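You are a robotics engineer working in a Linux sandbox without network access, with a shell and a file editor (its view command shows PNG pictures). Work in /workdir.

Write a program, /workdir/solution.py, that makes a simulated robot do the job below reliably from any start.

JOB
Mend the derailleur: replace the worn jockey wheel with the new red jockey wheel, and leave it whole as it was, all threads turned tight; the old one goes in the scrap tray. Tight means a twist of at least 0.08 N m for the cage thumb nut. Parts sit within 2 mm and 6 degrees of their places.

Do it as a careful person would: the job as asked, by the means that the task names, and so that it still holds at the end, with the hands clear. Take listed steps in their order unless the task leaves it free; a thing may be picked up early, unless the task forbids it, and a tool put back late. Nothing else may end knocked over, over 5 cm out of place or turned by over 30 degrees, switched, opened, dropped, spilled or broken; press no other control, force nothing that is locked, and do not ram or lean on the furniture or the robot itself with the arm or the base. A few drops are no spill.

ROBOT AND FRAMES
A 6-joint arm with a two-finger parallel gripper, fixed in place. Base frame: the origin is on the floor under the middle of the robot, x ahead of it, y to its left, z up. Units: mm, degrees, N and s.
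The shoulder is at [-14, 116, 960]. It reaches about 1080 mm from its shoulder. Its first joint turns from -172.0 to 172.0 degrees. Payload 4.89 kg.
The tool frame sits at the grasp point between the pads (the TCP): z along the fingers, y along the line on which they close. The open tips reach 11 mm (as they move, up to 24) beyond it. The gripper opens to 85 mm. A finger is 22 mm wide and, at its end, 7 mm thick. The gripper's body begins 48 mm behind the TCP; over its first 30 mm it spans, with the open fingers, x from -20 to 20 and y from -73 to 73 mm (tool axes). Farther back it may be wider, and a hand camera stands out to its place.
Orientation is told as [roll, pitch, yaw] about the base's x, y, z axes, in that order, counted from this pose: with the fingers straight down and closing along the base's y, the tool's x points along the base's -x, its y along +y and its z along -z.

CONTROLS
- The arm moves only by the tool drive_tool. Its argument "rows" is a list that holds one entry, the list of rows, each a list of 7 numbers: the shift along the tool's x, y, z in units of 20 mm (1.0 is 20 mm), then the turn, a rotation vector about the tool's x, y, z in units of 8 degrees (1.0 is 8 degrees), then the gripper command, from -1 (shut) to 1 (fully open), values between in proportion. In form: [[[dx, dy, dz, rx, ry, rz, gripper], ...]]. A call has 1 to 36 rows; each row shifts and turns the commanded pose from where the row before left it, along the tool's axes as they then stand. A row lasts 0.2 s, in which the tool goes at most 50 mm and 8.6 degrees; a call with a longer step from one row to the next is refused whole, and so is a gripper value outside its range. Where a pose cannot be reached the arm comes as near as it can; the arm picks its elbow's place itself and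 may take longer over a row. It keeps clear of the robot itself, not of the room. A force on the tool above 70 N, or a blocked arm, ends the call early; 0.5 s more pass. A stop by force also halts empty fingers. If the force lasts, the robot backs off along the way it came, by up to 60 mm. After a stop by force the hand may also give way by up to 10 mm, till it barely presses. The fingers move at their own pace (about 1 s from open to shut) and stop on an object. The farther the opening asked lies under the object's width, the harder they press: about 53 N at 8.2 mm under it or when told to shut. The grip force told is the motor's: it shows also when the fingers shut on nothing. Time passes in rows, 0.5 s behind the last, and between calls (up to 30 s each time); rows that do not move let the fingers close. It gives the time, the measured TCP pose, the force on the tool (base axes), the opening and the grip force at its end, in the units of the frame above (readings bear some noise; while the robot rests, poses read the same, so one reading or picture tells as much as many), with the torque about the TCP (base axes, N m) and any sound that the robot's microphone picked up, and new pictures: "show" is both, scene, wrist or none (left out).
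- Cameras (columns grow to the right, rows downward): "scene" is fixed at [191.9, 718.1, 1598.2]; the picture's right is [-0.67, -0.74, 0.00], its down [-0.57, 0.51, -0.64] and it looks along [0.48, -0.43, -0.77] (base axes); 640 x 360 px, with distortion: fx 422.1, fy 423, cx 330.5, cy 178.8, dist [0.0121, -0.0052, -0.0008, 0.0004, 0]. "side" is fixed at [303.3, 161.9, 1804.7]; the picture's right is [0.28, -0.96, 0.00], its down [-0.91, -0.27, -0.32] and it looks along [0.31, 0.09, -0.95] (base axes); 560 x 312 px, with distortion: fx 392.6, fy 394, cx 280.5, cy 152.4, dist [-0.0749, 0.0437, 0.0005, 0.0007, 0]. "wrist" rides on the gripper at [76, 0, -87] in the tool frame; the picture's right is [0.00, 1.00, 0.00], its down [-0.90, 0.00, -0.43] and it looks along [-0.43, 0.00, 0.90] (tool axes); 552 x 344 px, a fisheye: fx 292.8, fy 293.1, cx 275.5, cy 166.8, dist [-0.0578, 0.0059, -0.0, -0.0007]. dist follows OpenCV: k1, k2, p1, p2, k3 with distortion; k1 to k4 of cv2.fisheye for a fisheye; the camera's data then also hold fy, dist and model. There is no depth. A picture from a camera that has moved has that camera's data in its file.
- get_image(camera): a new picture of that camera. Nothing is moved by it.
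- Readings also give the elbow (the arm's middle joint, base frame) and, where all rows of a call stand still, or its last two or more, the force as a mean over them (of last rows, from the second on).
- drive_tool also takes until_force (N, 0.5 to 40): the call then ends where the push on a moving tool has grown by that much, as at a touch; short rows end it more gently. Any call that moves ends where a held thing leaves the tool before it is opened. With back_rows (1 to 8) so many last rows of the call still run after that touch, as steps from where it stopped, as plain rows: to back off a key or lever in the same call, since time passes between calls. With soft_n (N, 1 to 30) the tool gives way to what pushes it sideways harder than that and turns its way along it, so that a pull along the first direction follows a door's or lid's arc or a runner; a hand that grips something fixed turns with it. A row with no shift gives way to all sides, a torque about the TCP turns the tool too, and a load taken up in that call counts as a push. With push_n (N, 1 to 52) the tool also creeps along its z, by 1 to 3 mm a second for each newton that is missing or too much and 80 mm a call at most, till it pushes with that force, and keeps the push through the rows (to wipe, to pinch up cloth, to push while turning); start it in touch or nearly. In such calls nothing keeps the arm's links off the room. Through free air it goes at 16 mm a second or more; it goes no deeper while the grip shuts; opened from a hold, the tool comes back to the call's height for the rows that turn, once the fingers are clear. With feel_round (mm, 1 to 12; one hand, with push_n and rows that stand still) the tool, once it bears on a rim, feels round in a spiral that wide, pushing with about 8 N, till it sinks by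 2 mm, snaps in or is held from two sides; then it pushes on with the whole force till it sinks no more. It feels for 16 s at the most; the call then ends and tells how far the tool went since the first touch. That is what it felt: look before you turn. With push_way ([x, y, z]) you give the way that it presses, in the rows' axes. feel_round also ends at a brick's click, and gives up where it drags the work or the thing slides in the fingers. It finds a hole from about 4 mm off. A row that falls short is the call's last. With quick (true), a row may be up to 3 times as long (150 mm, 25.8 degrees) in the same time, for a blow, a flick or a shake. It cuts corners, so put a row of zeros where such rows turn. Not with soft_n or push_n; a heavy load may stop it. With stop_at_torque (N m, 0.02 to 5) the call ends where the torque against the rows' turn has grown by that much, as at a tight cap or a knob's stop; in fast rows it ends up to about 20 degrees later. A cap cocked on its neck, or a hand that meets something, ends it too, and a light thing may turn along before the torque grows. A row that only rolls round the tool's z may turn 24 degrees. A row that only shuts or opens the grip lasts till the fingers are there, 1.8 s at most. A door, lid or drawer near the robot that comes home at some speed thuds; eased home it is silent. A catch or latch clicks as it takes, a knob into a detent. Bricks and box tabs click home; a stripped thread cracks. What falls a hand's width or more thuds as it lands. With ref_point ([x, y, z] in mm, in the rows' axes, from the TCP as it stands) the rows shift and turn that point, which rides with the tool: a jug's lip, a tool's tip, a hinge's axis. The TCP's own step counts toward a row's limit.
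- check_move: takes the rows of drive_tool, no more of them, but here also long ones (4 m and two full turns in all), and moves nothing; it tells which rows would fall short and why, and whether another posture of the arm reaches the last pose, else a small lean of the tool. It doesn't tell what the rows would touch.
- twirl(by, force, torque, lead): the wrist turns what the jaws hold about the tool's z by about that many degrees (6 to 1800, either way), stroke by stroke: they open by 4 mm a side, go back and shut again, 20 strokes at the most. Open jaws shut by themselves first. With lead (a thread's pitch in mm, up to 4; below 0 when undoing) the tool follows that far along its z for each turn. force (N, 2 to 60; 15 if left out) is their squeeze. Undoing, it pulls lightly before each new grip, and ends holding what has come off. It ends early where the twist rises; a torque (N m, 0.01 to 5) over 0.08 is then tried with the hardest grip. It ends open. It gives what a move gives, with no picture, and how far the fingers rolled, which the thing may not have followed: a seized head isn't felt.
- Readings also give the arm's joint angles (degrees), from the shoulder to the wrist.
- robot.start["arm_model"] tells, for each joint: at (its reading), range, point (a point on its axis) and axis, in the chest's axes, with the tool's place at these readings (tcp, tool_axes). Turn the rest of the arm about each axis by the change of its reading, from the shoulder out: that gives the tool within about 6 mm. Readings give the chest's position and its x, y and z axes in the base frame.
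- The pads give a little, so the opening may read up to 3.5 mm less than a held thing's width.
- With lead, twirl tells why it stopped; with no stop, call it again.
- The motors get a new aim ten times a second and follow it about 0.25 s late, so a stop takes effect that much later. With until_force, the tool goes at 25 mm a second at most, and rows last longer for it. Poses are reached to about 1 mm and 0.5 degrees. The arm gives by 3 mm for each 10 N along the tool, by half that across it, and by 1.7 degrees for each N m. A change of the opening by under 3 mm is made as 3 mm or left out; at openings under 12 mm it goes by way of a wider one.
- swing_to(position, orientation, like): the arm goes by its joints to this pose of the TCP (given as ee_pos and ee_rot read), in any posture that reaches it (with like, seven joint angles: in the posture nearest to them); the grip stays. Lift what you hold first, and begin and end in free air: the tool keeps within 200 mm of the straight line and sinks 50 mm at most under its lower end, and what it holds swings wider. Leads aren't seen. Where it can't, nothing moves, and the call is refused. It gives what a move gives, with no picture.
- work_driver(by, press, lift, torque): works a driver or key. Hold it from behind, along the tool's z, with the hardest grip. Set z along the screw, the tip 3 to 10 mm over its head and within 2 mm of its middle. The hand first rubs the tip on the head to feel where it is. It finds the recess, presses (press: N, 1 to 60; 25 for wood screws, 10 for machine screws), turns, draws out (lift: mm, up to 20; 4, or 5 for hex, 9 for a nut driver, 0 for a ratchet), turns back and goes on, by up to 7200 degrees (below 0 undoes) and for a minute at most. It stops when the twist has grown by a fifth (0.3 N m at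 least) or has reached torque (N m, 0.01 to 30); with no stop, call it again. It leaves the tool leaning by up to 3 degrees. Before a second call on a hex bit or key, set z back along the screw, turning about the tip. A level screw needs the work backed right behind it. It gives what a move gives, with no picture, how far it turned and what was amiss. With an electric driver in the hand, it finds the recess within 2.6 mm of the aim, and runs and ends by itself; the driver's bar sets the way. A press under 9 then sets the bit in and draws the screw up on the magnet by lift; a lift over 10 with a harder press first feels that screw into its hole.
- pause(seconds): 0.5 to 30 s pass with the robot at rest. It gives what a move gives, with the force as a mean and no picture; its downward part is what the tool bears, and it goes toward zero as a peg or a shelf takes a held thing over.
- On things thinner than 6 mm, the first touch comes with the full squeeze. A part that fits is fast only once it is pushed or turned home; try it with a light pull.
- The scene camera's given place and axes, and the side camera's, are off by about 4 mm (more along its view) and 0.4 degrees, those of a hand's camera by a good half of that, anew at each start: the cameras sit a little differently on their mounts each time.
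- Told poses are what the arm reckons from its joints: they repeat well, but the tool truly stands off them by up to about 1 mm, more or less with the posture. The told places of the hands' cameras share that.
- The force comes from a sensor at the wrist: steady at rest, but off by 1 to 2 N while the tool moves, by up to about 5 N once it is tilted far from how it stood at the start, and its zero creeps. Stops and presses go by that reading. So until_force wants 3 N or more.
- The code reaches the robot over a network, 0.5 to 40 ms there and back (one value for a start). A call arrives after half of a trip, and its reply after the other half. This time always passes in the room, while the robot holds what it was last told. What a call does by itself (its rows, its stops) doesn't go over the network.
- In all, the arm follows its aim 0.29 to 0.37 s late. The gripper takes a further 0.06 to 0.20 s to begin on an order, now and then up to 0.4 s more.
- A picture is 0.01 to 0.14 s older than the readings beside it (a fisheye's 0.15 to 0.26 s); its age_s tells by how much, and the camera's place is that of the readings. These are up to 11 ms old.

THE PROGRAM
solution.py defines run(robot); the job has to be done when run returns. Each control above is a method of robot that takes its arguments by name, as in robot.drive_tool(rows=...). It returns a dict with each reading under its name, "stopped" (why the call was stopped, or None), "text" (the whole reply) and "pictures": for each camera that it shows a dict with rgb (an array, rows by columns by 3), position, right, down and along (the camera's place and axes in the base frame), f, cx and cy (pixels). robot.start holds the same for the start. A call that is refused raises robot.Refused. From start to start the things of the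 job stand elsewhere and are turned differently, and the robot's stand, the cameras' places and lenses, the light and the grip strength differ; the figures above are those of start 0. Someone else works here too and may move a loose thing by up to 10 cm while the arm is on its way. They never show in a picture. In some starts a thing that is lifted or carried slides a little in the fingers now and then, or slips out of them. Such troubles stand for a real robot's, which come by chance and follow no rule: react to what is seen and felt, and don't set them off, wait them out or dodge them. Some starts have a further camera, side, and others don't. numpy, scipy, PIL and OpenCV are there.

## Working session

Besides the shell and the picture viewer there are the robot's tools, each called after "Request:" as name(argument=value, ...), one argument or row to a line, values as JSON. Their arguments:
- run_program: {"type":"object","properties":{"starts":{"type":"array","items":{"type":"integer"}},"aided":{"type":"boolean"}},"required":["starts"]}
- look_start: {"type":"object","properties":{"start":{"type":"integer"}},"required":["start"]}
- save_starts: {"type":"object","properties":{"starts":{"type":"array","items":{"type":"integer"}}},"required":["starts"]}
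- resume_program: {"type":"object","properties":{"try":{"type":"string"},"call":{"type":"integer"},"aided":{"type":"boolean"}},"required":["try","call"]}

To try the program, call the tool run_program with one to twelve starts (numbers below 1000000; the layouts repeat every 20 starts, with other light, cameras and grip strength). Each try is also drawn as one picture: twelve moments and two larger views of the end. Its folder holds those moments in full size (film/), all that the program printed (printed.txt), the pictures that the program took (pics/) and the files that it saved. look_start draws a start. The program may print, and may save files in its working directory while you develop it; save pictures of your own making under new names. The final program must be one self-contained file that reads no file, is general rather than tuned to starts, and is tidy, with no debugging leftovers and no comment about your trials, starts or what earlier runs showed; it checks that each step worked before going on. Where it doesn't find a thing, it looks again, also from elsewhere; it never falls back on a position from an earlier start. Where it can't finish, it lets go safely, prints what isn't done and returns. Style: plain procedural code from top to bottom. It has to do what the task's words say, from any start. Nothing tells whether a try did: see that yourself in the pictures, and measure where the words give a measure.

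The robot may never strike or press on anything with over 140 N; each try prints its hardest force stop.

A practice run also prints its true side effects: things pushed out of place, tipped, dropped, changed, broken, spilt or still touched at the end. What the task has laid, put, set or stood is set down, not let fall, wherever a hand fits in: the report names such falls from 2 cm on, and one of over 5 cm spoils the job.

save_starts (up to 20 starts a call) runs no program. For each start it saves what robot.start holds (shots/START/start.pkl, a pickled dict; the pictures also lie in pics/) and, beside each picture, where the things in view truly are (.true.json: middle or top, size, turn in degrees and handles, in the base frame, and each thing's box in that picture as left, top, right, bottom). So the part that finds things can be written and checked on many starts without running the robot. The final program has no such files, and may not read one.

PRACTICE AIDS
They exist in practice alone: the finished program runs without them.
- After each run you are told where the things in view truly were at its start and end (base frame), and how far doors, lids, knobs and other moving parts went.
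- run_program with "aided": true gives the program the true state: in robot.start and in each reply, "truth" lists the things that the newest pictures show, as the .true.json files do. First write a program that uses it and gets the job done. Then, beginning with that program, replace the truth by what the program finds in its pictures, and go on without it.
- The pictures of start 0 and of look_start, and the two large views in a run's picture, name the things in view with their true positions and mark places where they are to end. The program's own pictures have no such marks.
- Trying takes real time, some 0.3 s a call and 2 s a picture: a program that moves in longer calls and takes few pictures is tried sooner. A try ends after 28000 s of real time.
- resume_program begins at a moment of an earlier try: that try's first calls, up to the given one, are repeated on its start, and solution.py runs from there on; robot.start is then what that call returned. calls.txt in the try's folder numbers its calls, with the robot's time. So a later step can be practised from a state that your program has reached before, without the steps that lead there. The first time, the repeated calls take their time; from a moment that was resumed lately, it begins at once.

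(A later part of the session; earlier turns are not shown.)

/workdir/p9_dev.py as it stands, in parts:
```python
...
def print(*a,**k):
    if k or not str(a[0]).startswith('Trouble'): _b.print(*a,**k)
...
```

```bash
cd /workdir && cat p4_job.py
```

```text
# ---------------------------------------------------------------- the steps of the job

def new_thing(name, kind, pose):
    return {"name": name, "kind": kind, "pose": pose, "blocked": []}


def find_bench(robot):
    """Find the board from afar, then look down on it."""
    board = None
    for name in list(robot.start["pictures"]):
        board = board or find_board(snap(robot, name))
    for yaw in (0, 45, -45):
        if board is None:
            move(robot, at_height(hand["aim"].centre, robot.start["ee_pos"][2] + 120), yawed(yaw))
            board = find_board(snap(robot))
    if board is None:
        raise Trouble("the board is not to be seen")
    hand["opening"] = 85
    height = max(board.centre[2] + 310, hand["aim"].centre[2])
    move(robot, at_height(board.centre - board.turn @ [25, 0, 0], height), board.turn)
    board = find_board(snap(robot)) or board
    bench.update(board=board, travel=board.centre[2] - BOARD_TOP + TRAVEL + 15)


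def find_nut_pair(pics):
    """The rough pose of the middle between the two nuts, its y along their line."""
    board, found = bench["board"], []
    for _ in range(2):
        rough = search(NUT, pics, board.centre, 140, board.centre[2] - BOARD_TOP + np.arange(-24, 25, 6), found)
        found.append(refine(NUT, pics, rough, [4, 4, 8, 0.01, 0.01, 0.01]).pose.centre)
    line = found[1] - found[0]
    if abs(np.linalg.norm(line) - STUD_SPACING) > 8:
        raise Trouble("the two thumb nuts are not to be seen")
    yaw = nearest_yaw(np.degrees(np.arctan2(-line[0], line[1])), 180, yaw_of(board.turn))
    return Pose(np.mean(found, axis=0), yawed(yaw))


def studs_of(jig):
    return jig.centre + np.outer([-1, 1], jig.turn[:, 1]) * STUD_SPACING / 2


def plate_seat(jig):
    return Pose(jig.centre + PLATE_SEAT * UP, jig.turn @ yawed(90))


def fit_studs(pics, rough):
    """Fit the pair of nuts and the wrist camera's mount together; the nuts' height is taken as given."""
    def jig_of(v):
        return Pose(rough.centre + [v[0], v[1], 0], rough.turn @ yawed(v[2]))

    def poses_of(v):
        camera["mount"] = v[3:]
        return [Pose(stud, rough.turn) for stud in studs_of(jig_of(v))]

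    fitted, support = fit_outlines(NUT, pics, poses_of, [10, 10, 5, 3, 3, 4, 0.3, 0.3, 0.3], (16, 12, 8, 5, 3, 2, 2))
    camera["mount"] = fitted[3:] if support > 0.6 else np.zeros(6)
    if support <= 0.6:
        raise Trouble("the thumb nuts do not show clearly")
    return jig_of(fitted)


def measure_derailleur(robot):
    """Find the studs by their nuts, learn the camera's mount on them, and feel the heights to restore."""
    def worn_share(stud):
        return max(colour_share(WORN_WHEEL, pics, Pose(stud + WHEEL_SEAT * UP, yawed(yaw))) for yaw in range(0, 33, 4))

    find_bench(robot)
    board = bench["board"]
    overview = view_from(robot, board.centre, 150, ahead=-10, sides=(-60, 60))
    jig, pics = find_nut_pair(overview), list(overview)
    for yaw, ahead in ((-90, 0), (0, 20), (90, 0)):
        travel(robot, at_height(jig.centre + jig.turn @ [ahead, 0, 0], bench["travel"]), jig.turn @ yawed(yaw))
        pics.append(snap(robot))
    jig = fit_studs(pics, jig)
    top = feel_height(robot, studs_of(jig)[1] + NUT.height / 2 * UP, jig.turn, slow=12)
    jig = fit_studs(pics, Pose(at_height(jig.centre, top - NUT.height / 2), jig.turn))
    studs = np.array(sorted(studs_of(jig), key=worn_share, reverse=True))
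    board = Pose(at_height(board.centre, jig.centre[2] + BOARD_TOP), board.turn)
    bench.update(jig=jig, studs=studs, board=board, travel=jig.centre[2] + TRAVEL)
    things.update({"first nut": new_thing("thumb nut", NUT, Pose(studs[0], jig.turn)),
                   "second nut": new_thing("thumb nut", NUT, Pose(studs[1], jig.turn)),
                   "plate": new_thing("cage plate", PLATE, plate_seat(jig)),
                   "worn": new_thing("worn wheel", WORN_WHEEL, Pose(studs[0] + WHEEL_SEAT * UP, jig.turn)),
                   "base": new_thing("jig", JIG_BASE, jig)})
    for key, name, kind in (("new", "new wheel", NEW_WHEEL), ("tray", "scrap tray", TRAY), ("rests", "rest", RESTS)):
        things[key] = new_thing(name, kind, search(kind, overview, board.centre, 340, resting_heights(kind, 6)[2:5]))
    rests = locate(robot, things["rests"])
    things["rests"]["pose"] = Pose(at_height(rests.centre, board.centre[2] + RESTS.height / 2), rests.turn)
    if apart(locate(robot, things["base"]).centre, jig.centre) > 2:
        raise Trouble("the jig has been shifted")


def follow_jig(robot):
    """See whether the jig has been shifted; its studs and the parts on them go along with it."""
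    base, before = things["base"], things["base"]["pose"]
    now = locate(robot, base)
    now = Pose(at_height(now.centre, before.centre[2]), now.turn)
    studs = np.array([carried(Pose(stud, before.turn), before, now).centre for stud in bench["studs"]])
    base["pose"] = before
    if apart(studs, bench["studs"]).max() > 0.6:
        for thing in things.values():
            if apart(thing["pose"].centre, before.centre) < STUD_SPACING:
                thing["pose"] = carried(thing["pose"], before, now)
        bench.update(jig=carried(bench["jig"], before, now), studs=studs)


def parking_spot(robot, near, kind):
    """A bare spot of the board on the robot's side of the jig."""
    return free_spot(robot, near - bench["jig"].turn @ [115, 0, 0], kind)


def park(robot, spot):
    """Set the held part down on the board; a long one lies along the board."""
    set_down(robot, spot, yaw_of(bench["board"].turn) + 90, slow=20)


def free_hand(robot):
    """Set a held part down on the bare board, and draw the hand back."""
    if hand["part"]:
        park(robot, parking_spot(robot, bench["jig"].centre, hand["part"]["kind"]))
    if "travel" in bench:
        rise(robot)


def fetch(robot, part):
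    """Lift a part in a plain grip. One that could only be gripped aslant or by its end is set down and taken anew."""
    for _ in range(3):
        pick(robot, part)
        if tilt_of(hand["held"].turn) < 5 and abs(hand["held"].centre[0]) < 10:
            return
        free_hand(robot)
    raise Trouble(f"there is no plain grip on the {part['name']}")


def twirl_nut(robot, stud, lift, **options):
    """Centre the open fingers on a nut that is lift above its seat, and twirl it. Gives the reply's text."""
    for _ in range(3):
        move(robot, stud + (lift + NUT.grip_height) * UP, bench["jig"].turn, step=2)
        if apart(hand["pose"].centre, stud) < 1:
            break
    reply = note(robot.twirl(**options), fresh_aim=True)
    hand["opening"] = NUT_WIDTH + FINGER_PLAY
    if reply["finger_gap"] < NUT_WIDTH - 4:
        raise Trouble("the thumb nut is not on its stud")
    return reply["text"]


def undo_nut(robot, nut, stud):
    """Twirl a nut off its stud and lift it."""
    lift = np.clip(nut["pose"].centre[2] - stud[2], 0, THREAD_START)
    pose = Pose(stud + (lift + NUT.grip_height) * UP, bench["jig"].turn)
    if reach_for(robot, pose, slow=12, opening=NUT_WIDTH + FINGER_PLAY):
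        raise Trouble("something is in the fingers' way to the thumb nut")
    for force in (30, 30, 30, 40, 60, 60, 60):
        if "come off" in twirl_nut(robot, stud, lift, by=-1800, force=force, lead=-THREAD_PITCH):
            nut["pose"] = Pose(hand["pose"].centre - NUT.grip_height * UP, hand["pose"].turn)
            grip(robot, nut, NUT_WIDTH)
            rise(robot)
            return
        lift = min(lift + 2.2 * THREAD_PITCH, THREAD_START)
    raise Trouble("a thumb nut does not come off")


def park_nut(robot, index):
    """Take a nut off its stud, or from wherever it has got to, and set it down on the board."""
    nut = nuts()[index]
    follow_jig(robot)
    spot = parking_spot(robot, bench["studs"][index], NUT)
    stud = stud_under(locate(robot, nut))
    if stud is None:
        pick(robot, nut)
    else:
        undo_nut(robot, nut, stud)
    park(robot, spot)


def take_off_plate(robot):
    rests = things["rests"]["pose"]
    fetch(robot, things["plate"])
    set_down(robot, rests.centre + RESTS.height / 2 * UP, yaw_of(rests.turn))


def scrap_worn_wheel(robot):
    """See that the worn wheel lies in the scrap tray. One that fell in is laid down anew if the fingers have room."""
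    def in_tray():
        pose = locate(robot, tray)
        return np.all(np.abs((locate(robot, worn).centre - pose.centre) @ pose.turn) < [28, 38, 10])

    worn, tray = things["worn"], things["tray"]
    if in_tray() and (worn.get("laid") or worn["blocked"] or lack_of_room(roomiest(grasps_of(worn), worn), worn) > 3):
        return
    bench.setdefault("wheel turn", bench["jig"].turn.T @ worn["pose"].turn)
    worn["laid"] = False
    fetch(robot, worn)
    set_down(robot, at_height(locate(robot, tray).centre, bench["board"].centre[2] + TRAY_FLOOR), 0)
    worn["laid"] = True
    if not in_tray():
        raise Trouble("the worn wheel is not in the tray")


def fit_new_wheel(robot):
    follow_jig(robot)
    wheel = things["new"]
    seat = Pose(bench["studs"][0] + WHEEL_SEAT * UP, bench["jig"].turn @ bench["wheel turn"])
    fetch(robot, wheel)
    thread_on(robot, seat, slack=1.5)
    if np.linalg.norm(locate(robot, wheel).centre - seat.centre) > 2.5:
        raise Trouble("the new wheel is not on its seat")


def fit_plate(robot):
    follow_jig(robot)
    seat = plate_seat(bench["jig"])
    fetch(robot, things["plate"])
    thread_on(robot, seat, slack=0.5)
    top = seat.centre + PLATE.height / 2 * UP
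    for end in (-18, 18):
        if abs(feel_height(robot, top + seat.turn @ [end, 0, 0], seat.turn) - top[2]) > 1.0:
            raise Trouble("the cage plate is not on its seat")


def stand_nut_up(robot, index):
    """See that a nut stands on its collar, and not on a stud."""
    nut = nuts()[index]
    if stud_under(locate(robot, nut)) is None and nut["kind"] is NUT:
        return
    park_nut(robot, index)
    for _ in range(4):
        locate(robot, nut)
        if nut["kind"] is NUT:
            return
        tip_nut(robot, nut)
    raise Trouble("a thumb nut does not stand up")


def fit_nut(robot, index):
    follow_jig(robot)
    nut, jig, stud = nuts()[index], bench["jig"], bench["studs"][index]
    stand_nut_up(robot, index)
    fetch(robot, nut)
    if nut["kind"] is not NUT:
        raise Trouble("a thumb nut has fallen over")
    thread_on(robot, Pose(stud + THREAD_START * UP, jig.turn), slack=3)
    lift = THREAD_START
    for _ in range(6):
        text = twirl_nut(robot, stud, lift, by=1800, force=20, lead=THREAD_PITCH, torque=NUT_TORQUE)
        if "rose to the torque" in text:
            break
        lift = max(lift - 2.2 * THREAD_PITCH, 0)
    else:
        raise Trouble("a thumb nut does not come tight")
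    top = stud + NUT.height / 2 * UP
    if abs(feel_height(robot, top, jig.turn) - top[2]) > 1.0:
        raise Trouble("a thumb nut is tight short of its seat")
    nut["pose"] = Pose(stud, jig.turn)


def clear_away(robot):
    move(robot, at_height(hand["aim"].centre, max(hand["aim"].centre[2], bench.get("travel", 0) + 100)))


def attempt(robot, step, *arguments):
    """Do a step, and start it afresh after trouble. Tells whether it worked."""
    for _ in range(ATTEMPTS):
        try:
            free_hand(robot)
            step(robot, *arguments)
            return True
        except (Trouble, robot.Refused) as trouble:
            print(f"Trouble: {trouble}.")
    return False


def run(robot):
    hand.update(part=None, opening=85)
    note(robot.start, fresh_aim=True)
    steps = [("find the derailleur", measure_derailleur),
             ("take off the first thumb nut", park_nut, 0),
             ("take off the second thumb nut", park_nut, 1),
             ("take off the cage plate", take_off_plate),
             ("put the worn wheel in the scrap tray", scrap_worn_wheel),
             ("fit the new wheel", fit_new_wheel),
             ("fit the cage plate", fit_plate),
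             ("screw the first thumb nut tight", fit_nut, 0),
             ("screw the second thumb nut tight", fit_nut, 1),
             ("see that the worn wheel lies in the tray", scrap_worn_wheel)]
    while steps and attempt(robot, *steps[0][1:]):
        steps.pop(0)
    attempt(robot, clear_away)
    print("Not done: " + "; ".join(step[0] for step in steps) + "." if steps else "The derailleur is mended.")
```

```bash
cd /workdir && grep -n -B14 -A8 pause runs/038_start988/calls.txt; echo ----; grep -B14 -A8 pause runs/035_start19/calls.txt; echo ---; grep -B6 -A2 pause runs/038_start867/calls.txt; echo ---;  grep -B6 -A2 pause runs/038_start745/calls.txt; cat p9_dev.py; cat mkres.py; cat build.sh
```

```text
179-179 657.4 s drive_tool
180-180 661.0 s drive_tool
181-181 663.9 s drive_tool
182-182 665.1 s drive_tool
183-183 666.9 s drive_tool
184-184 669.0 s drive_tool
185-185 670.4 s drive_tool
186-186 672.9 s drive_tool
187-187 672.9 s get_image
188-188 675.1 s drive_tool
189-189 676.3 s drive_tool
190-190 681.0 s drive_tool
191-191 683.2 s drive_tool
192-192 684.9 s drive_tool
193:193 687.4 s pause
194-194 689.4 s drive_tool
195-195 690.5 s drive_tool
196-196 693.7 s drive_tool
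197-197 693.7 s get_image
198-198 695.2 s drive_tool
199-199 695.2 s get_image
200-200 697.0 s drive_tool
201-201 697.0 s get_image
----
40 54.9 s drive_tool
41 56.1 s drive_tool
42 59.4 s drive_tool
43 60.5 s drive_tool
44 123.9 s twirl
45 128.9 s drive_tool
46 197.6 s twirl
47 202.4 s drive_tool
48 254.7 s twirl
49 256.2 s drive_tool
50 257.7 s drive_tool
51 258.7 s drive_tool
52 261.8 s drive_tool
53 263.1 s drive_tool
54 265.6 s pause
55 268.4 s drive_tool
56 268.4 s get_image
57 269.9 s drive_tool
58 269.9 s get_image
59 272.3 s drive_tool
60 272.3 s get_image
61 274.0 s drive_tool
62 274.0 s get_image
---
48 256.4 s twirl
49 257.8 s drive_tool
50 259.3 s drive_tool
51 260.3 s drive_tool
52 265.1 s drive_tool
53 266.4 s drive_tool
54 268.9 s pause
55 270.7 s drive_tool
56 270.8 s get_image
--
203 711.9 s drive_tool
204 714.0 s drive_tool
205 716.0 s drive_tool
206 717.5 s drive_tool
207 719.6 s drive_tool
208 720.9 s drive_tool
209 723.4 s pause
210 726.6 s drive_tool
211 726.7 s get_image
---
77 485.8 s twirl
78 487.2 s drive_tool
79 488.7 s drive_tool
80 489.7 s drive_tool
81 494.4 s drive_tool
82 495.7 s drive_tool
83 498.2 s pause
84 500.3 s drive_tool
85 500.3 s get_image


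# ---- dev only: logging
import pickle as _pk, time as _tm
_L=open('log.txt','w'); _S={'n':0,'truth':[],'calls':0}
def _log(*a): print(*a,file=_L,flush=True)
def _f(x,n=1): return '('+' '.join(f'{v:.{n}f}' for v in np.ravel(x))+')'
def _p(p): return _f(p.centre)+_f(Rotation.from_matrix(p.turn).as_euler('xyz',degrees=True)) if isinstance(p,Pose) else str(p)
_NAMES={id(EDGEWISE_PLATE):'plate',id(NUT):'nut',id(LYING_NUT):'thumb',id(UPTURNED_NUT):'cage t',id(PLATE):'plate',id(WORN_WHEEL):'worn',id(NEW_WHEEL):'red j',id(TRAY):'tray',id(RESTS):'rests',id(JIG_BASE):'jig'}
def _true(kind,c):
    ts=[t for t in _S['truth'] or [] if _NAMES[id(kind)] in t['name'] and 'centre' in t]
    if not ts: return ''
    t=min(ts,key=lambda t:np.linalg.norm(np.array(t['centre'])-c)); return f"TRUE {_f(t['centre'],0)} y{t['yaw']} t{t['tilt']}"
_STD=('clock','ee_pos','ee_rot','wrist_force','ft_torque','finger_gap','grasp_force','joint angles','elbow','chest position','chest axes','mean force',"joints allow a turn about the tool's z of")
class _Proxy:
    def __init__(s,r): s._r=r; s.start=r.start; s.Refused=r.Refused
    def __getattr__(s,name):
        def call(**k):
            cut=name=='drive_tool' and _S.get('cut') and _S['cut'](k)
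            r=getattr(s._r,name)(**k); _S['calls']+=1
            if cut: r=dict(r,stopped='test drop',grasp_force=0)
            if name=='get_image':
                _S['truth']=r.get('truth'); _S['n']+=1
                p=dict(r['pictures'][k['camera']]); p.update(truth=r.get('truth'),mount=camera['mount'].copy(),ee=tuple(hand['pose']),gap=hand['reply']['finger_gap'],held=tuple(hand['held']) if hand['part'] else None)
                _pk.dump(p,open(f"snap_{_S['n']:03d}_.pkl",'wb')); _log(f"      #{_S['calls']} pic {_S['n']}")
            else:
                ex=[l[:200] for l in r['text'].split('\n') if l.split(':')[0] not in _STD and not l.startswith('truth')]
                _log(f"      #{_S['calls']}",name[:5],{a:b for a,b in k.items() if a!='rows'} or '','t',r['clock'],_f(r['ee_pos']),_f(r['ee_rot']),'F',_f(r.get('mean force',r['wrist_force'])),'Tz',r['ft_torque'][2],'gap',r['finger_gap'],r['grasp_force'],' | '.join(ex).replace('stopped: the force on the tool changed by as much as was asked','TOUCH'))
            return r
        return call
def _wrap(name,fmt,pre=None):
    f=globals()[name]
    def g(*a,**k):
        if pre: _log(pre(*a,**k))
        try: r=f(*a,**k)
        except Trouble as t:
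            if pre and not hasattr(t,'told'): _log('TROUBLE',t); t.told=1
            raise
        if fmt: _log(fmt(r,*a,**k))
        return r
    g.real=name; globals()[name]=g
_wrap('refine',lambda r,k,pics,*a:f"      refine {_NAMES[id(k)]} {_p(r[0])} sup {r[1]:.2f}")
_wrap('fit_level',lambda r,k,pics,*a:f"    recog {_NAMES[id(k)]} {_p(r[0])} sup {r[1]:.2f} col {colour_share(k,pics,r[0]):.2f}")
_wrap('locate',lambda r,ro,t:f"  LOCATE {t['name']} {_p(r)} {_true(t['kind'],r.centre)}")
_wrap('see_held',lambda r,ro:f"  HELD {hand['part']['name']} {_p(hand['held'])} world {_p(held_pose())} {_true(hand['part']['kind'],held_pose().centre)}")
_wrap('fit_studs',lambda r,*a:f"  STUDS {_p(r)} mount {_f(camera['mount'],2)} {_true(PLATE,r.centre)}")
_wrap('feel_height',lambda r,ro,p,*a,**k:f"  FEEL {r:.2f} diff {r-p[2]:.2f}")
_wrap('lower',lambda r,*a,**k:f"  LOWER left {r:.1f}")
_wrap('let_go',None,lambda *a:f"   LETGO {_p(held_pose())}")
_wrap('follow_jig',lambda r,*a,**k:f"  JIG {_p(bench['jig'])}")
_wrap('take',None,lambda ro,part,g:f"  TAKE {_p(g.pose)} open {g.opening:.0f} cost {g.cost:.1f} lack {lack_of_room(g,part):.1f}")
_wrap('roomiest',lambda g,gs,part:f"  SHOVE {_p(g.pose)} by {_f(g.stroke,0)} cost {g.cost:.1f} lack {lack_of_room(g,part):.1f}" if g and g.stroke.any() else "      -")
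_wrap('shift_from_cover',lambda r,*a:"      -" if r is None else f"  UNCOVER {_f(r)}")
_wrap('free_spot',lambda r,*a,**k:f"  SPOT {_f(r)}")
for _n in ('measure_derailleur','park_nut','tip_nut','take_off_plate','scrap_worn_wheel','fit_new_wheel','fit_plate','fit_nut'):
    _wrap(_n,None,lambda *a,_n=_n:_state(_n))
def _state(n):
    _S['step']=(n,)
    _kinds={id(v):k for k,v in globals().items() if isinstance(v,Kind)}
    _t=lambda d:{k:('P',*v) if isinstance(v,Pose) else ('K',_kinds[id(v)]) if isinstance(v,Kind) else v for k,v in d.items()}
    _pk.dump(dict(camera=camera,bench=_t(bench),things={k:_t(v) for k,v in things.items()}),open(f"state_{_S['calls']}.pkl",'wb'))
    return f"STEP {n} call {_S['calls']} t {hand['reply']['clock']}"
_run=run
import builtins as _b
def print(*a,**k):
    if k or not str(a[0]).startswith('Trouble'): _b.print(*a,**k)
def run(robot): _run(_Proxy(robot)); _log('END',hand['reply']['clock'])
# usage: mkres.py RUN CALL STEPINDEX [NSTEPS] [thing=x,y,z] -> p7_resume.py
import sys,pickle,base64,re,os,numpy as np
exec(open('p1_head.py').read())
run,call,first=sys.argv[1],sys.argv[2],int(sys.argv[3]); n=int(sys.argv[4]) if len(sys.argv)>4 else 20
f=f'runs/{run}/state_{call}.pkl'
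if os.path.exists(f): st=pickle.load(open(f,'rb'))
else:
    l=[l for l in open(f'runs/{run}/log.txt') if 'STUDS' in l][1]
    v=[float(x) for x in re.findall(r'-?\d+\.\d+',l)]; C=np.array(v[:3]); T=yawed(v[5])
    P=lambda d,y=0:('P',C+np.array(d,float),T@yawed(y))
    th={'first nut':('thumb nut','NUT',P((-115,-37,-65))),'second nut':('thumb nut','NUT',P((-115,37,-65))),'plate':('cage plate','PLATE',P((-95,200,-59),90)),
        'worn':('worn wheel','WORN_WHEEL',P((0,-37,-14))),'base':('jig','JIG_BASE',P((0,0,-65.5))),'new':('new wheel','NEW_WHEEL',P((-5,200,-56))),'tray':('scrap tray','TRAY',P((5,-225,-58))),'rests':('rest','RESTS',P((-95,200,-66.2),90))}
    th={k:dict(name=a,kind=('K',b),pose=c,blocked=[]) for k,(a,b,c) in th.items()}
    for a in sys.argv[5:]:
        k,p=a.split('='); th[k]['pose']=('P',np.array(eval(p),float),th[k]['pose'][2])
    st=dict(camera=dict(gain=np.ones(3),mount=np.array(v[6:12])),bench={'board':P((-15,0,-72)),'jig':P((0,0,0)),'studs':C+np.outer([-37,37],T[:,1]),'travel':C[2]+45,'wheel turn':yawed(-16)},things=th)
src=open('p4_job.py').read(); body=src[src.index('def run(robot):'):]
body=body.replace('    while steps and','    _restore(robot); steps=steps[%d:%d]\n    while steps and'%(first,first+n))
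open('p7_resume.py','w').write(f'''
import pickle as _pk0, base64 as _b64
def _restore(robot):
    st=_pk0.loads(_b64.b64decode({base64.b64encode(pickle.dumps(st))!r}))
    u=lambda d:{{k:Pose(*v[1:]) if type(v) is tuple and v[0]=='P' else globals()[v[1]] if type(v) is tuple else v for k,v in d.items()}}
    camera.update(st['camera']); bench.update(u(st['bench'])); things.update({{k:u(v) for k,v in st['things'].items()}})
    hand['opening']=robot.start['finger_gap']
'''+body)
#!/bin/sh
cd /workdir; cat p1_head.py p2_vision.py p3_motion.py p4_job.py "$@" > solution.py; python3 -c "import solution" ; rm -f log.txt; wc -l solution.py
```

```bash
cd /workdir && sed -n 141,330p runs/038_start988/calls.txt | awk '{printf "%s:%s:%s  ", $1,$2,substr($4,1,3)} END{print ""}'; ls runs/038_start988/pics | grep png | tr '\n' ' '
```

```text
141:598.9:dri  142:598.9:get  143:600.4:dri  144:600.4:get  145:602.5:dri  146:602.5:get  147:604.0:dri  148:604.0:get  149:606.3:dri  150:607.1:dri  151:610.8:dri  152:614.2:dri  153:616.3:dri  154:618.3:dri  155:619.8:dri  156:622.2:dri  157:622.2:get  158:623.4:dri  159:624.6:dri  160:628.9:dri  161:632.4:dri  162:635.8:dri  163:637.5:dri  164:639.5:dri  165:640.6:dri  166:641.8:dri  167:641.8:get  168:643.5:dri  169:643.5:get  170:645.9:dri  171:645.9:get  172:647.4:dri  173:647.4:get  174:649.7:dri  175:649.8:get  176:651.2:dri  177:651.3:get  178:656.5:dri  179:657.4:dri  180:661.0:dri  181:663.9:dri  182:665.1:dri  183:666.9:dri  184:669.0:dri  185:670.4:dri  186:672.9:dri  187:672.9:get  188:675.1:dri  189:676.3:dri  190:681.0:dri  191:683.2:dri  192:684.9:dri  193:687.4:pau  194:689.4:dri  195:690.5:dri  196:693.7:dri  197:693.7:get  198:695.2:dri  199:695.2:get  200:697.0:dri  201:697.0:get  202:698.5:dri  203:698.5:get  204:703.5:dri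  205:704.3:dri  206:706.0:dri  207:708.8:dri  208:710.3:dri  209:712.3:dri  210:713.4:dri  211:714.4:dri  212:714.4:get  213:716.8:dri  214:718.2:dri  215:722.7:dri  216:723.9:dri  217:726.0:dri  218:727.0:dri  219:728.0:dri  220:728.9:dri  221:730.5:dri  222:732.6:dri  223:734.5:dri  224:736.5:dri  225:737.5:dri  226:738.8:dri  227:739.6:dri  228:741.3:dri  229:743.5:dri  230:745.3:dri  231:747.4:dri  232:748.4:dri  233:751.6:dri  234:751.7:get  235:753.4:dri  236:753.4:get  237:755.8:dri  238:755.9:get  239:757.5:dri  240:757.6:get  241:760.2:dri  242:760.3:get  243:761.9:dri  244:762.0:get  245:764.9:dri  246:765.8:dri  247:769.4:dri  248:773.5:dri  249:775.5:dri  250:777.5:dri  251:779.2:dri  252:780.8:dri  253:780.9:get  254:782.0:dri  255:783.3:dri  256:786.2:dri  257:787.4:dri  258:788.4:dri  259:852.3:twi  260:856.6:dri  261:920.7:twi  262:925.0:dri  263:940.0:twi  264:941.9:dri  265:942.9:dri  266:946.2:dri  267:947.0:dri  268:948.0:dri  269:949.9:dri  270:951.8:dri  271:953.2:dri  272:954.2:dri  273:955.1:dri  274:956.1:dri  275:958.0:dri  276:958.0:get  277:959.7:dri  278:959.7:get  279:962.0:dri  280:962.0:get  281:963.7:dri  282:963.7:get  283:966.5:dri  284:966.6:get  285:968.0:dri  286:968.1:get  287:970.5:dri  288:971.4:dri  289:975.0:dri  290:979.0:dri  291:980.3:dri  292:982.3:dri  293:984.0:dri  294:985.6:dri  295:985.6:get  296:986.8:dri  297:988.0:dri  298:990.3:dri  299:992.5:dri  300:994.0:dri  301:995.2:dri  302:996.5:dri  303:1060.7:twi  304:1064.9:dri  305:1129.5:twi  306:1133.7:dri  307:1148.8:twi  308:1150.6:dri  309:1151.7:dri  310:1154.9:dri  311:1155.8:dri  312:1156.8:dri  313:1158.7:dri  314:1160.5:dri  315:1162.0:dri  316:1163.0:dri  317:1166.0:dri  318:1166.1:get  319:1167.7:dri  320:1167.8:get  321:1169.9:dri  322:1170.0:get  323:1171.4:dri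  324:1171.5:get  325:1174.5:dri  
000_scene.png 000_side.png 000_wrist.png 001_scene.png 003_wrist.png 005_wrist.png 008_wrist.png 010_wrist.png 013_wrist.png 015_wrist.png 027_wrist.png 029_wrist.png 032_wrist.png 034_wrist.png 036_wrist.png 039_wrist.png 041_wrist.png 043_wrist.png 046_wrist.png 072_wrist.png 074_wrist.png 076_wrist.png 078_wrist.png 080_wrist.png 105_wrist.png 108_wrist.png 124_wrist.png 126_wrist.png 128_wrist.png 130_wrist.png 132_wrist.png 134_wrist.png 144_wrist.png 146_wrist.png 154_wrist.png 156_wrist.png 158_wrist.png 160_wrist.png 162_wrist.png 164_wrist.png 166_wrist.png 168_wrist.png 178_wrist.png 189_wrist.png 191_wrist.png 193_wrist.png 195_wrist.png 197_wrist.png 199_wrist.png 209_wrist.png 220_wrist.png 222_wrist.png 224_wrist.png 226_wrist.png 236_wrist.png 259_wrist.png 261_wrist.png 263_wrist.png 265_wrist.png 267_wrist.png 269_wrist.png 278_wrist.png 303_wrist.png 305_wrist.png 307_wrist.png 309_wrist.png 311_wrist.png 313_wrist.png 323_wrist.png 348_wrist.png 350_wrist.png 352_wrist.png 354_wrist.png 
```

```bash
cd /workdir && cat > stub.py <<'E'
def run(robot):
    keep = ('clock', 'ee_pos', 'wrist_force', 'finger_gap', 'grasp_force', 'stopped')
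    print({k: robot.start.get(k) for k in keep})
    print([l[:250] for l in robot.start['text'].split('\n') if l.split(':')[0] not in ('clock','ee_pos','ee_rot','wrist_force','ft_torque','finger_gap','grasp_force','joint angles','elbow','chest position','chest axes')])
E
cp stub.py solution.py
```

```text
(no output)
```

Request:
resume_program(
  try="038_start988",
  call=191,
)

```text
start 988: the program ran to its end; ended at 683 s after 0 calls; force stops 1, the hardest at 74 N; side effects: dr plate is still touched; picture: runs/039_start988/film.png
truly, at the start (base frame, mm): black jockey wheel middle [630.0, 387.0, 810.0], turned -90.0 degrees; red jockey wheel middle [625.0, 550.0, 768.0], turned -90.0 degrees; cage plate middle [630.0, 350.0, 815.0], turned -90.0 degrees; cage thumb nut middle [630.0, 387.0, 824.0], turned -90.0 degrees; cage thumb nut middle [630.0, 313.0, 824.0], turned -90.0 degrees; worn jockey wheel middle [630.0, 313.0, 810.0], turned -90.0 degrees; scrap top [635.0, 125.0, 756.0], turned -90.0 degrees; derailleur in its jig middle [630.0, 350.0, 790.0], turned -90.0 degrees; derailleur board middle [615.0, 350.0, 754.0], turned -90.0 degrees; scrap tray middle [635.0, 125.0, 766.0], turned -90.0 degrees
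truly, at the end (base frame, mm): black jockey wheel middle [630.0, 387.0, 810.0], turned -90.0 degrees; red jockey wheel middle [630.0, 312.0, 810.0], turned -90.0 degrees; cage plate middle [630.0, 350.0, 815.0], turned -90.0 degrees; cage thumb nut middle [515.0, 387.0, 759.0], turned -113.0 degrees; cage thumb nut middle [516.0, 312.0, 759.0], turned -113.0 degrees; worn jockey wheel middle [635.0, 125.0, 760.0], turned -89.0 degrees; scrap top [635.0, 125.0, 756.0], turned -90.0 degrees; derailleur in its jig middle [630.0, 350.0, 790.0], turned -90.0 degrees; derailleur board middle [615.0, 350.0, 754.0], turned -90.0 degrees; scrap tray middle [635.0, 125.0, 766.0], turned -90.0 degrees; carton leaflet middle [939.0, 580.0, 873.0], turned -90.0 degrees; derailleur leaflet middle [911.0, 37.0, 873.0], turned -86.0 degrees
{'clock': 683.2, 'ee_pos': [629.2, 350.3, 841.0], 'wrist_force': [-0.9, 0.4, 5.2], 'finger_gap': 8.2, 'grasp_force': 0.2, 'stopped': 'stopped in row 8: the force on the tool passed its limit at 74 N (the readings are from after the stop); the commanded pose is now the measured one'}
["joints allow a turn about the tool's z of: [240.0, -100.0]", 'stops so far: 1, the hardest at 74 N', 'stopped in row 8: the force on the tool passed its limit at 74 N (the readings are from after the stop); the commanded pose is now the measured one']
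```

```bash
cd /workdir; sed -n 50,400p runs/035_start19/calls.txt | awk '{printf "%s:%.1f%s ", $1,$2-p,($4=="drive_tool"?"":substr($4,1,1)); p=$2} END{print ""}'
```

```text
50:257.7 51:1.0 52:3.1 53:1.3 54:2.5p 55:2.8 56:0.0g 57:1.5 58:0.0g 59:2.4 60:0.0g 61:1.7 62:0.0g 63:1.5 64:0.0g 65:2.4 66:0.0g 67:1.4 68:0.1g 69:2.0 70:0.8 71:3.3 72:4.1 73:1.9 74:2.0 75:1.5 76:1.4 77:3.7 78:5.3 79:1.3 80:2.0 81:1.7 82:2.0 83:0.1g 84:1.6 85:0.1g 86:2.1 87:0.0g 88:1.9 89:0.0g 90:1.7 91:0.0g 92:2.6 93:0.8 94:1.3 95:3.3 96:1.0 97:68.9t 98:5.2 99:68.9t 100:5.2 101:37.9t 102:1.5 103:1.5 104:1.0 105:5.3 106:3.5 107:5.0 108:1.2 109:2.1 110:1.7 111:2.0 112:0.1g 113:1.6 114:0.0g 115:6.2 116:0.9 117:1.6 118:2.9 119:2.1 120:2.1 121:1.0 122:2.5 123:3.7 124:2.8 125:1.1 126:2.0 127:1.5 128:4.2 129:0.1g 130:1.4 131:0.1g 132:1.9 133:0.0g 134:1.5 135:0.0g 136:2.8 137:0.1g 138:1.4 139:0.1g 140:2.3 141:0.8 142:1.9 143:3.5 144:1.4 145:2.1 146:1.0 147:2.5 148:0.0g 149:1.7 150:0.0g 151:1.6 152:4.1 153:3.1 154:1.0 155:2.1 156:1.6 157:1.3 158:0.0g 159:1.7 160:0.0g 161:1.7 162:0.0g 163:1.7 164:0.0g 165:2.7 166:0.0g 167:1.7 168:0.0g 169:2.0 170:0.1g 171:1.4 172:0.1g 173:2.3 174:0.8 175:3.7 176:3.4 177:2.1 178:2.1 179:1.5 180:2.4 181:0.0g 182:1.1 183:1.5 184:4.5 185:3.4 186:3.5 187:1.2 188:2.1 189:1.1 190:1.2 191:0.0g 192:1.5 193:0.0g 194:2.6 195:0.0g 196:1.5 197:0.0g 198:2.4 199:0.0g 200:1.7 201:0.0g 202:4.7 203:0.8 204:3.7 205:2.9 206:2.1 207:2.0 208:1.5 209:2.5 210:0.0g 211:2.0 212:1.5 213:1.8 214:2.2 215:3.0 216:3.4 217:1.3 218:2.0 219:1.1 220:1.0 221:0.9 222:1.6 223:2.1 224:0.6 225:2.0 226:1.1 227:1.2 228:0.9 229:1.7 230:1.9 231:1.8 232:2.1 233:1.1 234:3.2 235:0.0g 236:1.5 237:0.0g 238:2.4 239:0.0g 240:1.5 241:0.0g 242:2.2 243:0.0g 244:1.7 245:0.0g 246:2.1 247:0.8 248:3.9 249:4.0 250:2.1 251:2.1 252:1.7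 253:1.6 254:0.0g 255:2.1 256:1.3 257:2.5 258:2.2 259:3.7 260:1.3 261:1.2 262:64.6t 263:4.5 264:65.5t 265:4.4 266:14.8t 267:1.8 268:1.1 269:3.2 270:0.9 271:1.0 272:2.0 273:1.9 274:1.4 275:1.1 276:1.2 277:0.1g 278:1.6 279:0.1g 280:2.1 281:0.0g 282:1.7 283:0.0g 284:2.3 285:0.1g 286:1.6 287:0.0g 288:2.2 289:0.9 290:3.8 291:4.1 292:2.1 293:2.1 294:1.6 295:1.7 296:0.0g 297:1.1 298:1.3 299:2.2 300:2.3 301:1.3 302:1.3 303:65.2t 304:4.2 305:64.9t 306:4.3 307:15.3t 308:1.8 309:1.1 310:3.2 311:0.9 312:1.1 313:2.1 314:1.8 315:1.5 316:1.0 317:3.1 318:0.0g 319:1.5 320:0.0g 321:1.9 322:0.0g 323:1.5 324:0.0g 325:2.7 
```

Request:
resume_program(
  try="035_start19",
  call=210,
)

```text
start 19: the program ran to its end; ended at 706 s after 0 calls; force stops 0; side effects: none; picture: runs/040_start19/film.png
truly, at the start (base frame, mm): black jockey wheel middle [580.0, 337.0, 810.0], turned -90.0 degrees; red jockey wheel middle [575.0, 500.0, 768.0], turned -90.0 degrees; cage plate middle [580.0, 300.0, 815.0], turned -90.0 degrees; cage thumb nut middle [580.0, 337.0, 824.0], turned -90.0 degrees; cage thumb nut middle [580.0, 263.0, 824.0], turned -90.0 degrees; worn jockey wheel middle [580.0, 263.0, 810.0], turned -90.0 degrees; scrap top [585.0, 75.0, 756.0], turned -90.0 degrees; scrap tray middle [585.0, 75.0, 766.0], turned -90.0 degrees; derailleur in its jig middle [580.0, 300.0, 790.0], turned -90.0 degrees; derailleur board middle [565.0, 300.0, 754.0], turned -90.0 degrees; derailleur leaflet middle [879.0, 70.0, 873.0], turned -84.0 degrees
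truly, at the end (base frame, mm): black jockey wheel middle [580.0, 336.0, 810.0], turned -89.0 degrees; red jockey wheel middle [576.0, 411.0, 761.0], turned -87.0 degrees; cage plate middle [482.0, 498.0, 765.0], turned -89.0 degrees; cage thumb nut middle [467.0, 334.0, 759.0], turned -111.0 degrees; cage thumb nut middle [465.0, 263.0, 759.0], turned 23.0 degrees; worn jockey wheel middle [590.0, 75.0, 760.0], turned -89.0 degrees; scrap top [585.0, 75.0, 756.0], turned -90.0 degrees; derailleur in its jig middle [580.0, 300.0, 790.0], turned -90.0 degrees; derailleur board middle [565.0, 300.0, 754.0], turned -90.0 degrees; scrap tray middle [585.0, 75.0, 766.0], turned -90.0 degrees; carton leaflet middle [889.0, 530.0, 873.0], turned -90.0 degrees; derailleur leaflet middle [879.0, 70.0, 873.0], turned -84.0 degrees
{'clock': 706.3, 'ee_pos': [578.6, 385.1, 877.0], 'wrist_force': [-0.3, 1.3, 0.2], 'finger_gap': 8.3, 'grasp_force': 0.2, 'stopped': None}
['taken']
```

```bash
cd /workdir && cat > stub.py <<'E'
def show(r):
    keep = ('clock', 'ee_pos', 'ee_rot', 'wrist_force', 'finger_gap', 'grasp_force')
    print([r.get(k) for k in keep], [l[:120] for l in r['text'].split('\n') if l.split(':')[0] not in ('clock','ee_pos','ee_rot','wrist_force','ft_torque','finger_gap','grasp_force','joint angles','elbow','chest position','chest axes',"joints allow a turn about the tool's z of")])
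def run(robot):
    show(robot.start)
    g = 9 / 42.5 - 1
    for n in (2, 2, 2, 2, 2):
        show(robot.drive_tool(rows=[[[0, 0, 0, 0, 0, 0, g]] * n], push_n=5))
E
cp stub.py solution.py; sed -n 1,140p p1_head.py
```

```text
"""Replace the worn jockey wheel of a derailleur with the new red one.

The wrist camera finds each part by its outline, on the bench and in the hand.
Heights are checked by touch. Lengths are in mm, angles in degrees. A pose is a
centre and a turn (a rotation matrix, which is a mere yaw for a level thing).
"""
from collections import namedtuple
from contextlib import suppress
from itertools import product

import cv2
import numpy as np
from scipy.optimize import least_squares
from scipy.spatial.transform import Rotation

UP = np.array([0.0, 0.0, 1.0])
TOOL_AXES = np.diag([-1.0, 1.0, -1.0])

# The green board and the derailleur in its jig. Heights count from the nuts' centres.
BOARD_SIZE = (300.0, 640.0)
BOARD_COLOUR = np.array([115.0, 155.0, 115.0])
STUD_SPACING = 74.0
PLATE_SEAT, WHEEL_SEAT, BOARD_TOP = -8.5, -14.0, -72.0
STUD_TIP, THREAD_START, TRAVEL = 4.0, 5.0, 45.0
TOOTH = 360 / 11
THREAD_PITCH = 0.8
TRAY_FLOOR = 4.0
NUT_TORQUE = 0.15
NUT_WIDTH = 19.0
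HALF_FINGER = 11.0
FINGER_PLAY = 12.0
ATTEMPTS = 10

Pose = namedtuple("Pose", "centre turn")
Fit = namedtuple("Fit", "pose support kind")
Kind = namedtuple("Kind", "outline body symmetry height grip_height grip_step hues saturations tint")
Grasp = namedtuple("Grasp", "pose opening cost stroke", defaults=[np.zeros(3)])


class Trouble(Exception):
    """A step went wrong in a way that another attempt may mend."""


class OutOfReach(Trouble):
    """The arm fell short of its aim."""


# What has been learnt of the cameras, the bench, the things on it and the hand.
camera = {"gain": np.ones(3), "mount": np.zeros(6)}
bench = {}
things = {}
hand = {}


# ---------------------------------------------------------------- geometry

def turned(rotation_vector):
    return Rotation.from_rotvec(rotation_vector, degrees=True).as_matrix()


def yawed(yaw):
    return turned(yaw * UP)


def rotation_vector(turn):
    return Rotation.from_matrix(turn).as_rotvec(degrees=True)


def yaw_of(turn):
    return np.degrees(np.arctan2(turn[1, 0] - turn[0, 1], turn[0, 0] + turn[1, 1]))


def tilt_of(turn):
    return np.degrees(np.arccos(np.clip(turn[2, 2], -1, 1)))


def nearest_yaw(yaw, symmetry, wanted):
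    """Of the yaws that look alike, the one nearest to the wanted one."""
    return wanted + (yaw - wanted + symmetry / 2) % symmetry - symmetry / 2


def apart(a, b):
    """The level distance between points."""
    return np.linalg.norm((a - b)[..., :2], axis=-1)


def at_height(point, z):
    return np.array([point[0], point[1], z])


def carried(pose, before, now):
    """Where a pose gets to when what bears it goes from one pose to another."""
    turn = now.turn @ before.turn.T
    return Pose(now.centre + turn @ (pose.centre - before.centre), turn @ pose.turn)


# ---------------------------------------------------------------- outlines of the things

def arc(radius, degrees):
    return np.c_[radius * np.cos(np.radians(degrees)), radius * np.sin(np.radians(degrees))]


def prism(corners, top, bottom, pitch):
    """Rows of x, y, outward normal, top and bottom, along corners that have the solid on their left."""
    ring = np.vstack([corners, corners[0]])
    length = np.r_[0, np.cumsum(np.linalg.norm(np.diff(ring, axis=0), axis=1))]
    count = round(length[-1] / pitch)
    marks = (np.arange(count) + 0.5) * length[-1] / count
    before, points, after = (np.c_[np.interp(marks + d, length, ring[:, 0]), np.interp(marks + d, length, ring[:, 1])]
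                             for d in (-0.3, 0, 0.3))
    along = (after - before) / np.linalg.norm(after - before, axis=1, keepdims=True)
    return np.c_[points, along[:, 1], -along[:, 0], np.full(count, top), np.full(count, bottom)]


def disc(radius, top, bottom):
    return prism(arc(radius, np.arange(0, 360, 5)), top, bottom, 1.2)


def hole(radius, height, x=0):
    return prism(arc(radius, np.arange(360, 0, -5)) + (x, 0), height, height, 0.8)


def block(half_x, half_y, half_z, x=0):
    corners = np.array([(1, -1), (1, 1), (-1, 1), (-1, -1)]) * (half_x, half_y) + (x, 0)
    return prism(corners, half_z, -half_z, 3)


def wheel_outline(angles, radii):
    """Teeth of the given profile, one of them along y, round the metal bearing."""
    degrees = np.arange(0, 360, 0.5)
    teeth = arc(np.interp(degrees, angles, radii, period=TOOTH), degrees + 90)
    return np.vstack([prism(teeth, 1.1, -1.1, 1.5), hole(8.2, 4)])


def lying_nut_outline():
    """A nut on its side, its head towards x: the edges of its faces stand on circles."""
    half = np.array([(-7, -6), (-2, -6), (-2, -9.1), (7, -9.1)])
    outline = prism(np.vstack([half, half[::-1] * (1, -1)]), 0, 0, 1)
    radius = np.where(outline[:, 0] < -2.1, 6, 9.1)
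    rise = np.sqrt(np.maximum(radius ** 2 - outline[:, 1] ** 2, 0))
```

Request:
resume_program(
  try="038_start988",
  call=190,
)

```text
start 988: the program ran to its end; ended at 686 s after 5 calls; force stops 0; side effects: dr plate is still touched; picture: runs/041_start988/film.png
truly, at the start (base frame, mm): black jockey wheel middle [630.0, 387.0, 810.0], turned -90.0 degrees; red jockey wheel middle [625.0, 550.0, 768.0], turned -90.0 degrees; cage plate middle [630.0, 350.0, 815.0], turned -90.0 degrees; cage thumb nut middle [630.0, 387.0, 824.0], turned -90.0 degrees; cage thumb nut middle [630.0, 313.0, 824.0], turned -90.0 degrees; worn jockey wheel middle [630.0, 313.0, 810.0], turned -90.0 degrees; scrap top [635.0, 125.0, 756.0], turned -90.0 degrees; derailleur in its jig middle [630.0, 350.0, 790.0], turned -90.0 degrees; derailleur board middle [615.0, 350.0, 754.0], turned -90.0 degrees; scrap tray middle [635.0, 125.0, 766.0], turned -90.0 degrees
truly, at the end (base frame, mm): black jockey wheel middle [630.0, 387.0, 810.0], turned -90.0 degrees; red jockey wheel middle [630.0, 312.0, 810.0], turned -90.0 degrees; cage plate middle [630.0, 350.0, 815.0], turned -90.0 degrees; cage thumb nut middle [515.0, 387.0, 759.0], turned -113.0 degrees; cage thumb nut middle [516.0, 312.0, 759.0], turned -113.0 degrees; worn jockey wheel middle [635.0, 125.0, 760.0], turned -89.0 degrees; scrap top [635.0, 125.0, 756.0], turned -90.0 degrees; derailleur in its jig middle [630.0, 350.0, 790.0], turned -90.0 degrees; derailleur board middle [615.0, 350.0, 754.0], turned -90.0 degrees; scrap tray middle [635.0, 125.0, 766.0], turned -90.0 degrees; carton leaflet middle [939.0, 580.0, 873.0], turned -90.0 degrees; derailleur leaflet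 middle [911.0, 37.0, 873.0], turned -86.0 degrees
[681.0, [629.8, 350.2, 839.1], [-0.2, -0.2, 90.4], [-0.1, -0.4, 1.3], 15.8, 32.3] ["stopped in row 21: the force on the tool changed by as much as was asked; the commanded pose now lies on the row's line,"]
[682.0, [629.9, 350.3, 838.9], [-0.2, -0.1, 90.3], [-0.8, -0.9, 5.4], 15.8, 32.1] ['mean force: [-0.67, -0.52, 4.01]']
[683.0, [629.9, 350.3, 838.9], [-0.2, -0.1, 90.3], [-0.3, -0.7, 3.4], 15.8, 31.4] ['mean force: [-0.6, -0.7, 4.23]']
[684.1, [629.9, 350.3, 838.9], [-0.3, -0.1, 90.3], [-0.8, -0.7, 5.8], 15.8, 31.9] ['mean force: [-0.7, -0.8, 5.05]']
[685.1, [630.0, 350.3, 838.9], [-0.2, -0.1, 90.3], [-0.2, -0.5, 3.5], 15.8, 31.8] ['mean force: [-0.5, -0.7, 4.47]']
[686.2, [630.0, 350.3, 838.9], [-0.3, -0.1, 90.3], [-0.9, -0.9, 5.6], 15.8, 31.7] ['mean force: [-0.65, -0.77, 5.11]']
```

```bash
cd /workdir && cat > stub.py <<'E'
import numpy as np
def show(r):
    keep = ('clock', 'ee_pos', 'ee_rot', 'wrist_force', 'finger_gap', 'grasp_force')
    print([r.get(k) for k in keep], (r['stopped'] or '')[:80])
def run(robot):
    g = 9 / 42.5 - 1
    a = np.radians(np.arange(0, 361, 30))
    c = np.vstack([(0, 0), np.c_[0.8*np.cos(a), 0.8*np.sin(a)], (0, 0)])
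    rows = [[float(x/20), float(y/20), 0, 0, 0, 0, g] for x, y in np.diff(c, axis=0)]
    for i, j in ((0, 5), (5, 6), (6, 7), (7, 8), (8, 10), (10, 14)):
        show(robot.drive_tool(rows=[rows[i:j]], push_n=4))
    for k in range(4):
        show(robot.drive_tool(rows=[rows], push_n=4))
E
cp stub.py solution.py; grep -h -c "passed its limit" runs/*/log.txt | tr '\n' ' '; echo; grep -B2 "passed its limit" runs/*/log.txt | cut -c1-260 | head -40; echo; grep -h "push_n" runs/*/log.txt | wc -l
```

```text
0 0 0 0 0 0 0 0 0 0 0 0 0 0 0 0 0 0 0 0 0 0 0 0 0 0 0 0 0 0 0 0 0 0 1 0 0 0 0 0 0 
runs/032_start11/log.txt-      #108 drive {'until_force': 3} t 548.6 (538.4 490.5 787.3) (0.2 -0.3 86.2) F (0.3 0.1 0.0) Tz 0.04 gap 28.3 0.0 stopped in row 11: the force on the tool changed by as much as was asked; the commanded pose now lies on the row's lin
runs/032_start11/log.txt-      #109 drive  t 549.7 (538.4 490.5 787.4) (0.2 -0.3 86.2) F (0.2 -0.2 -0.1) Tz 0.04 gap 28.3 0.0 
runs/032_start11/log.txt:      #110 drive  t 551.3 (537.9 490.6 790.5) (0.1 -0.3 86.2) F (0.0 -0.5 1.6) Tz 0.03 gap 6.5 0.0 stops so far: 1, the hardest at 70 N | stopped in row 1: the force on the tool passed its limit at 70 N (the readings are from after the

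251
```

Request:
resume_program(
  try="038_start988",
  call=190,
)

```text
start 988: the program ran to its end; ended at 700 s after 10 calls; force stops 0; side effects: dr plate is still touched; picture: runs/042_start988/film.png
truly, at the start (base frame, mm): black jockey wheel middle [630.0, 387.0, 810.0], turned -90.0 degrees; red jockey wheel middle [625.0, 550.0, 768.0], turned -90.0 degrees; cage plate middle [630.0, 350.0, 815.0], turned -90.0 degrees; cage thumb nut middle [630.0, 387.0, 824.0], turned -90.0 degrees; cage thumb nut middle [630.0, 313.0, 824.0], turned -90.0 degrees; worn jockey wheel middle [630.0, 313.0, 810.0], turned -90.0 degrees; scrap top [635.0, 125.0, 756.0], turned -90.0 degrees; derailleur in its jig middle [630.0, 350.0, 790.0], turned -90.0 degrees; derailleur board middle [615.0, 350.0, 754.0], turned -90.0 degrees; scrap tray middle [635.0, 125.0, 766.0], turned -90.0 degrees
truly, at the end (base frame, mm): black jockey wheel middle [630.0, 387.0, 810.0], turned -90.0 degrees; red jockey wheel middle [630.0, 313.0, 810.0], turned -90.0 degrees; cage plate middle [630.0, 350.0, 815.0], turned -90.0 degrees; cage thumb nut middle [515.0, 387.0, 759.0], turned -113.0 degrees; cage thumb nut middle [516.0, 312.0, 759.0], turned -113.0 degrees; worn jockey wheel middle [635.0, 125.0, 760.0], turned -89.0 degrees; scrap top [635.0, 125.0, 756.0], turned -90.0 degrees; derailleur in its jig middle [630.0, 350.0, 790.0], turned -90.0 degrees; derailleur board middle [615.0, 350.0, 754.0], turned -90.0 degrees; scrap tray middle [635.0, 125.0, 766.0], turned -90.0 degrees; carton leaflet middle [939.0, 580.0, 873.0], turned -90.0 degrees; derailleur leaflet middle [911.0, 37.0, 873.0], turned -86.0 degrees
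[682.6, [629.6, 350.3, 838.9], [-0.3, -0.1, 90.3], [1.6, -1.5, 3.3], 15.8, 31.3] 
[683.5, [629.6, 350.4, 838.9], [-0.3, -0.1, 90.2], [1.4, -1.8, 3.0], 15.8, 31.6] 
[684.3, [629.6, 350.7, 838.9], [-0.3, -0.1, 90.3], [0.9, -2.5, 5.7], 15.8, 31.5] 
[685.1, [629.9, 350.8, 838.8], [-0.1, -0.1, 90.3], [-0.9, -1.8, 3.7], 15.8, 32.0] 
[686.2, [629.8, 350.2, 838.9], [-0.2, -0.1, 90.3], [-0.2, 0.1, 3.5], 15.8, 31.5] 
[687.6, [629.8, 350.2, 838.9], [-0.3, -0.1, 90.3], [0.6, -0.8, 3.7], 15.8, 31.9] 
[690.0, [629.8, 351.0, 841.2], [-0.1, -0.1, 90.2], [0.3, -0.4, 4.0], 5.6, 0.0] stopped in row 10: the held thing left the tool; the commanded pose is now the m
[693.5, [629.7, 351.1, 841.1], [-0.2, -0.1, 90.2], [0.7, -0.6, 2.4], 8.2, 0.0] 
[696.9, [629.8, 350.6, 841.1], [-0.3, -0.1, 90.2], [1.0, -0.6, 5.0], 8.2, 0.0] 
[700.3, [629.9, 350.7, 841.1], [-0.3, -0.1, 90.2], [0.9, -0.6, 2.7], 8.2, 0.0]
```

```bash
cd /workdir && cat p6_check.py; tail -3 runs/038_start745/calls.txt runs/038_start867/calls.txt 2>/dev/null || (tail -n 2 runs/038_start745/calls.txt; tail -n 2 runs/038_start867/calls.txt); cat runs/022_start15/printed.txt | head -20
```

```text
# ---- dev only: measure the twist that the nuts hold
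_clear=clear_away
def clear_away(robot):
    for stud in bench['studs']:
        reach_for(robot,Pose(stud+NUT.grip_height*UP,bench['jig'].turn),slow=8,opening=31)
        set_opening(robot,0)
        note(robot.pause(seconds=1)); z=hand['reply']['ft_torque'][2]; out=[]
        for i in range(10):
            drive(robot,[np.r_[0,0,0,0,0,-0.7],np.zeros(6),np.zeros(6)])
            out.append((round(hand['reply']['ft_torque'][2]-z,2),hand['reply']['ee_rot'][2]))
        _log('  TWIST',out)
        set_opening(robot,31); note(robot.pause(seconds=1),fresh_aim=True); rise(robot)
    _clear(robot)
405 1344.5 s get_image
406 1347.4 s drive_tool
427 1412.9 s get_image
428 1415.6 s drive_tool
The derailleur is mended.
```

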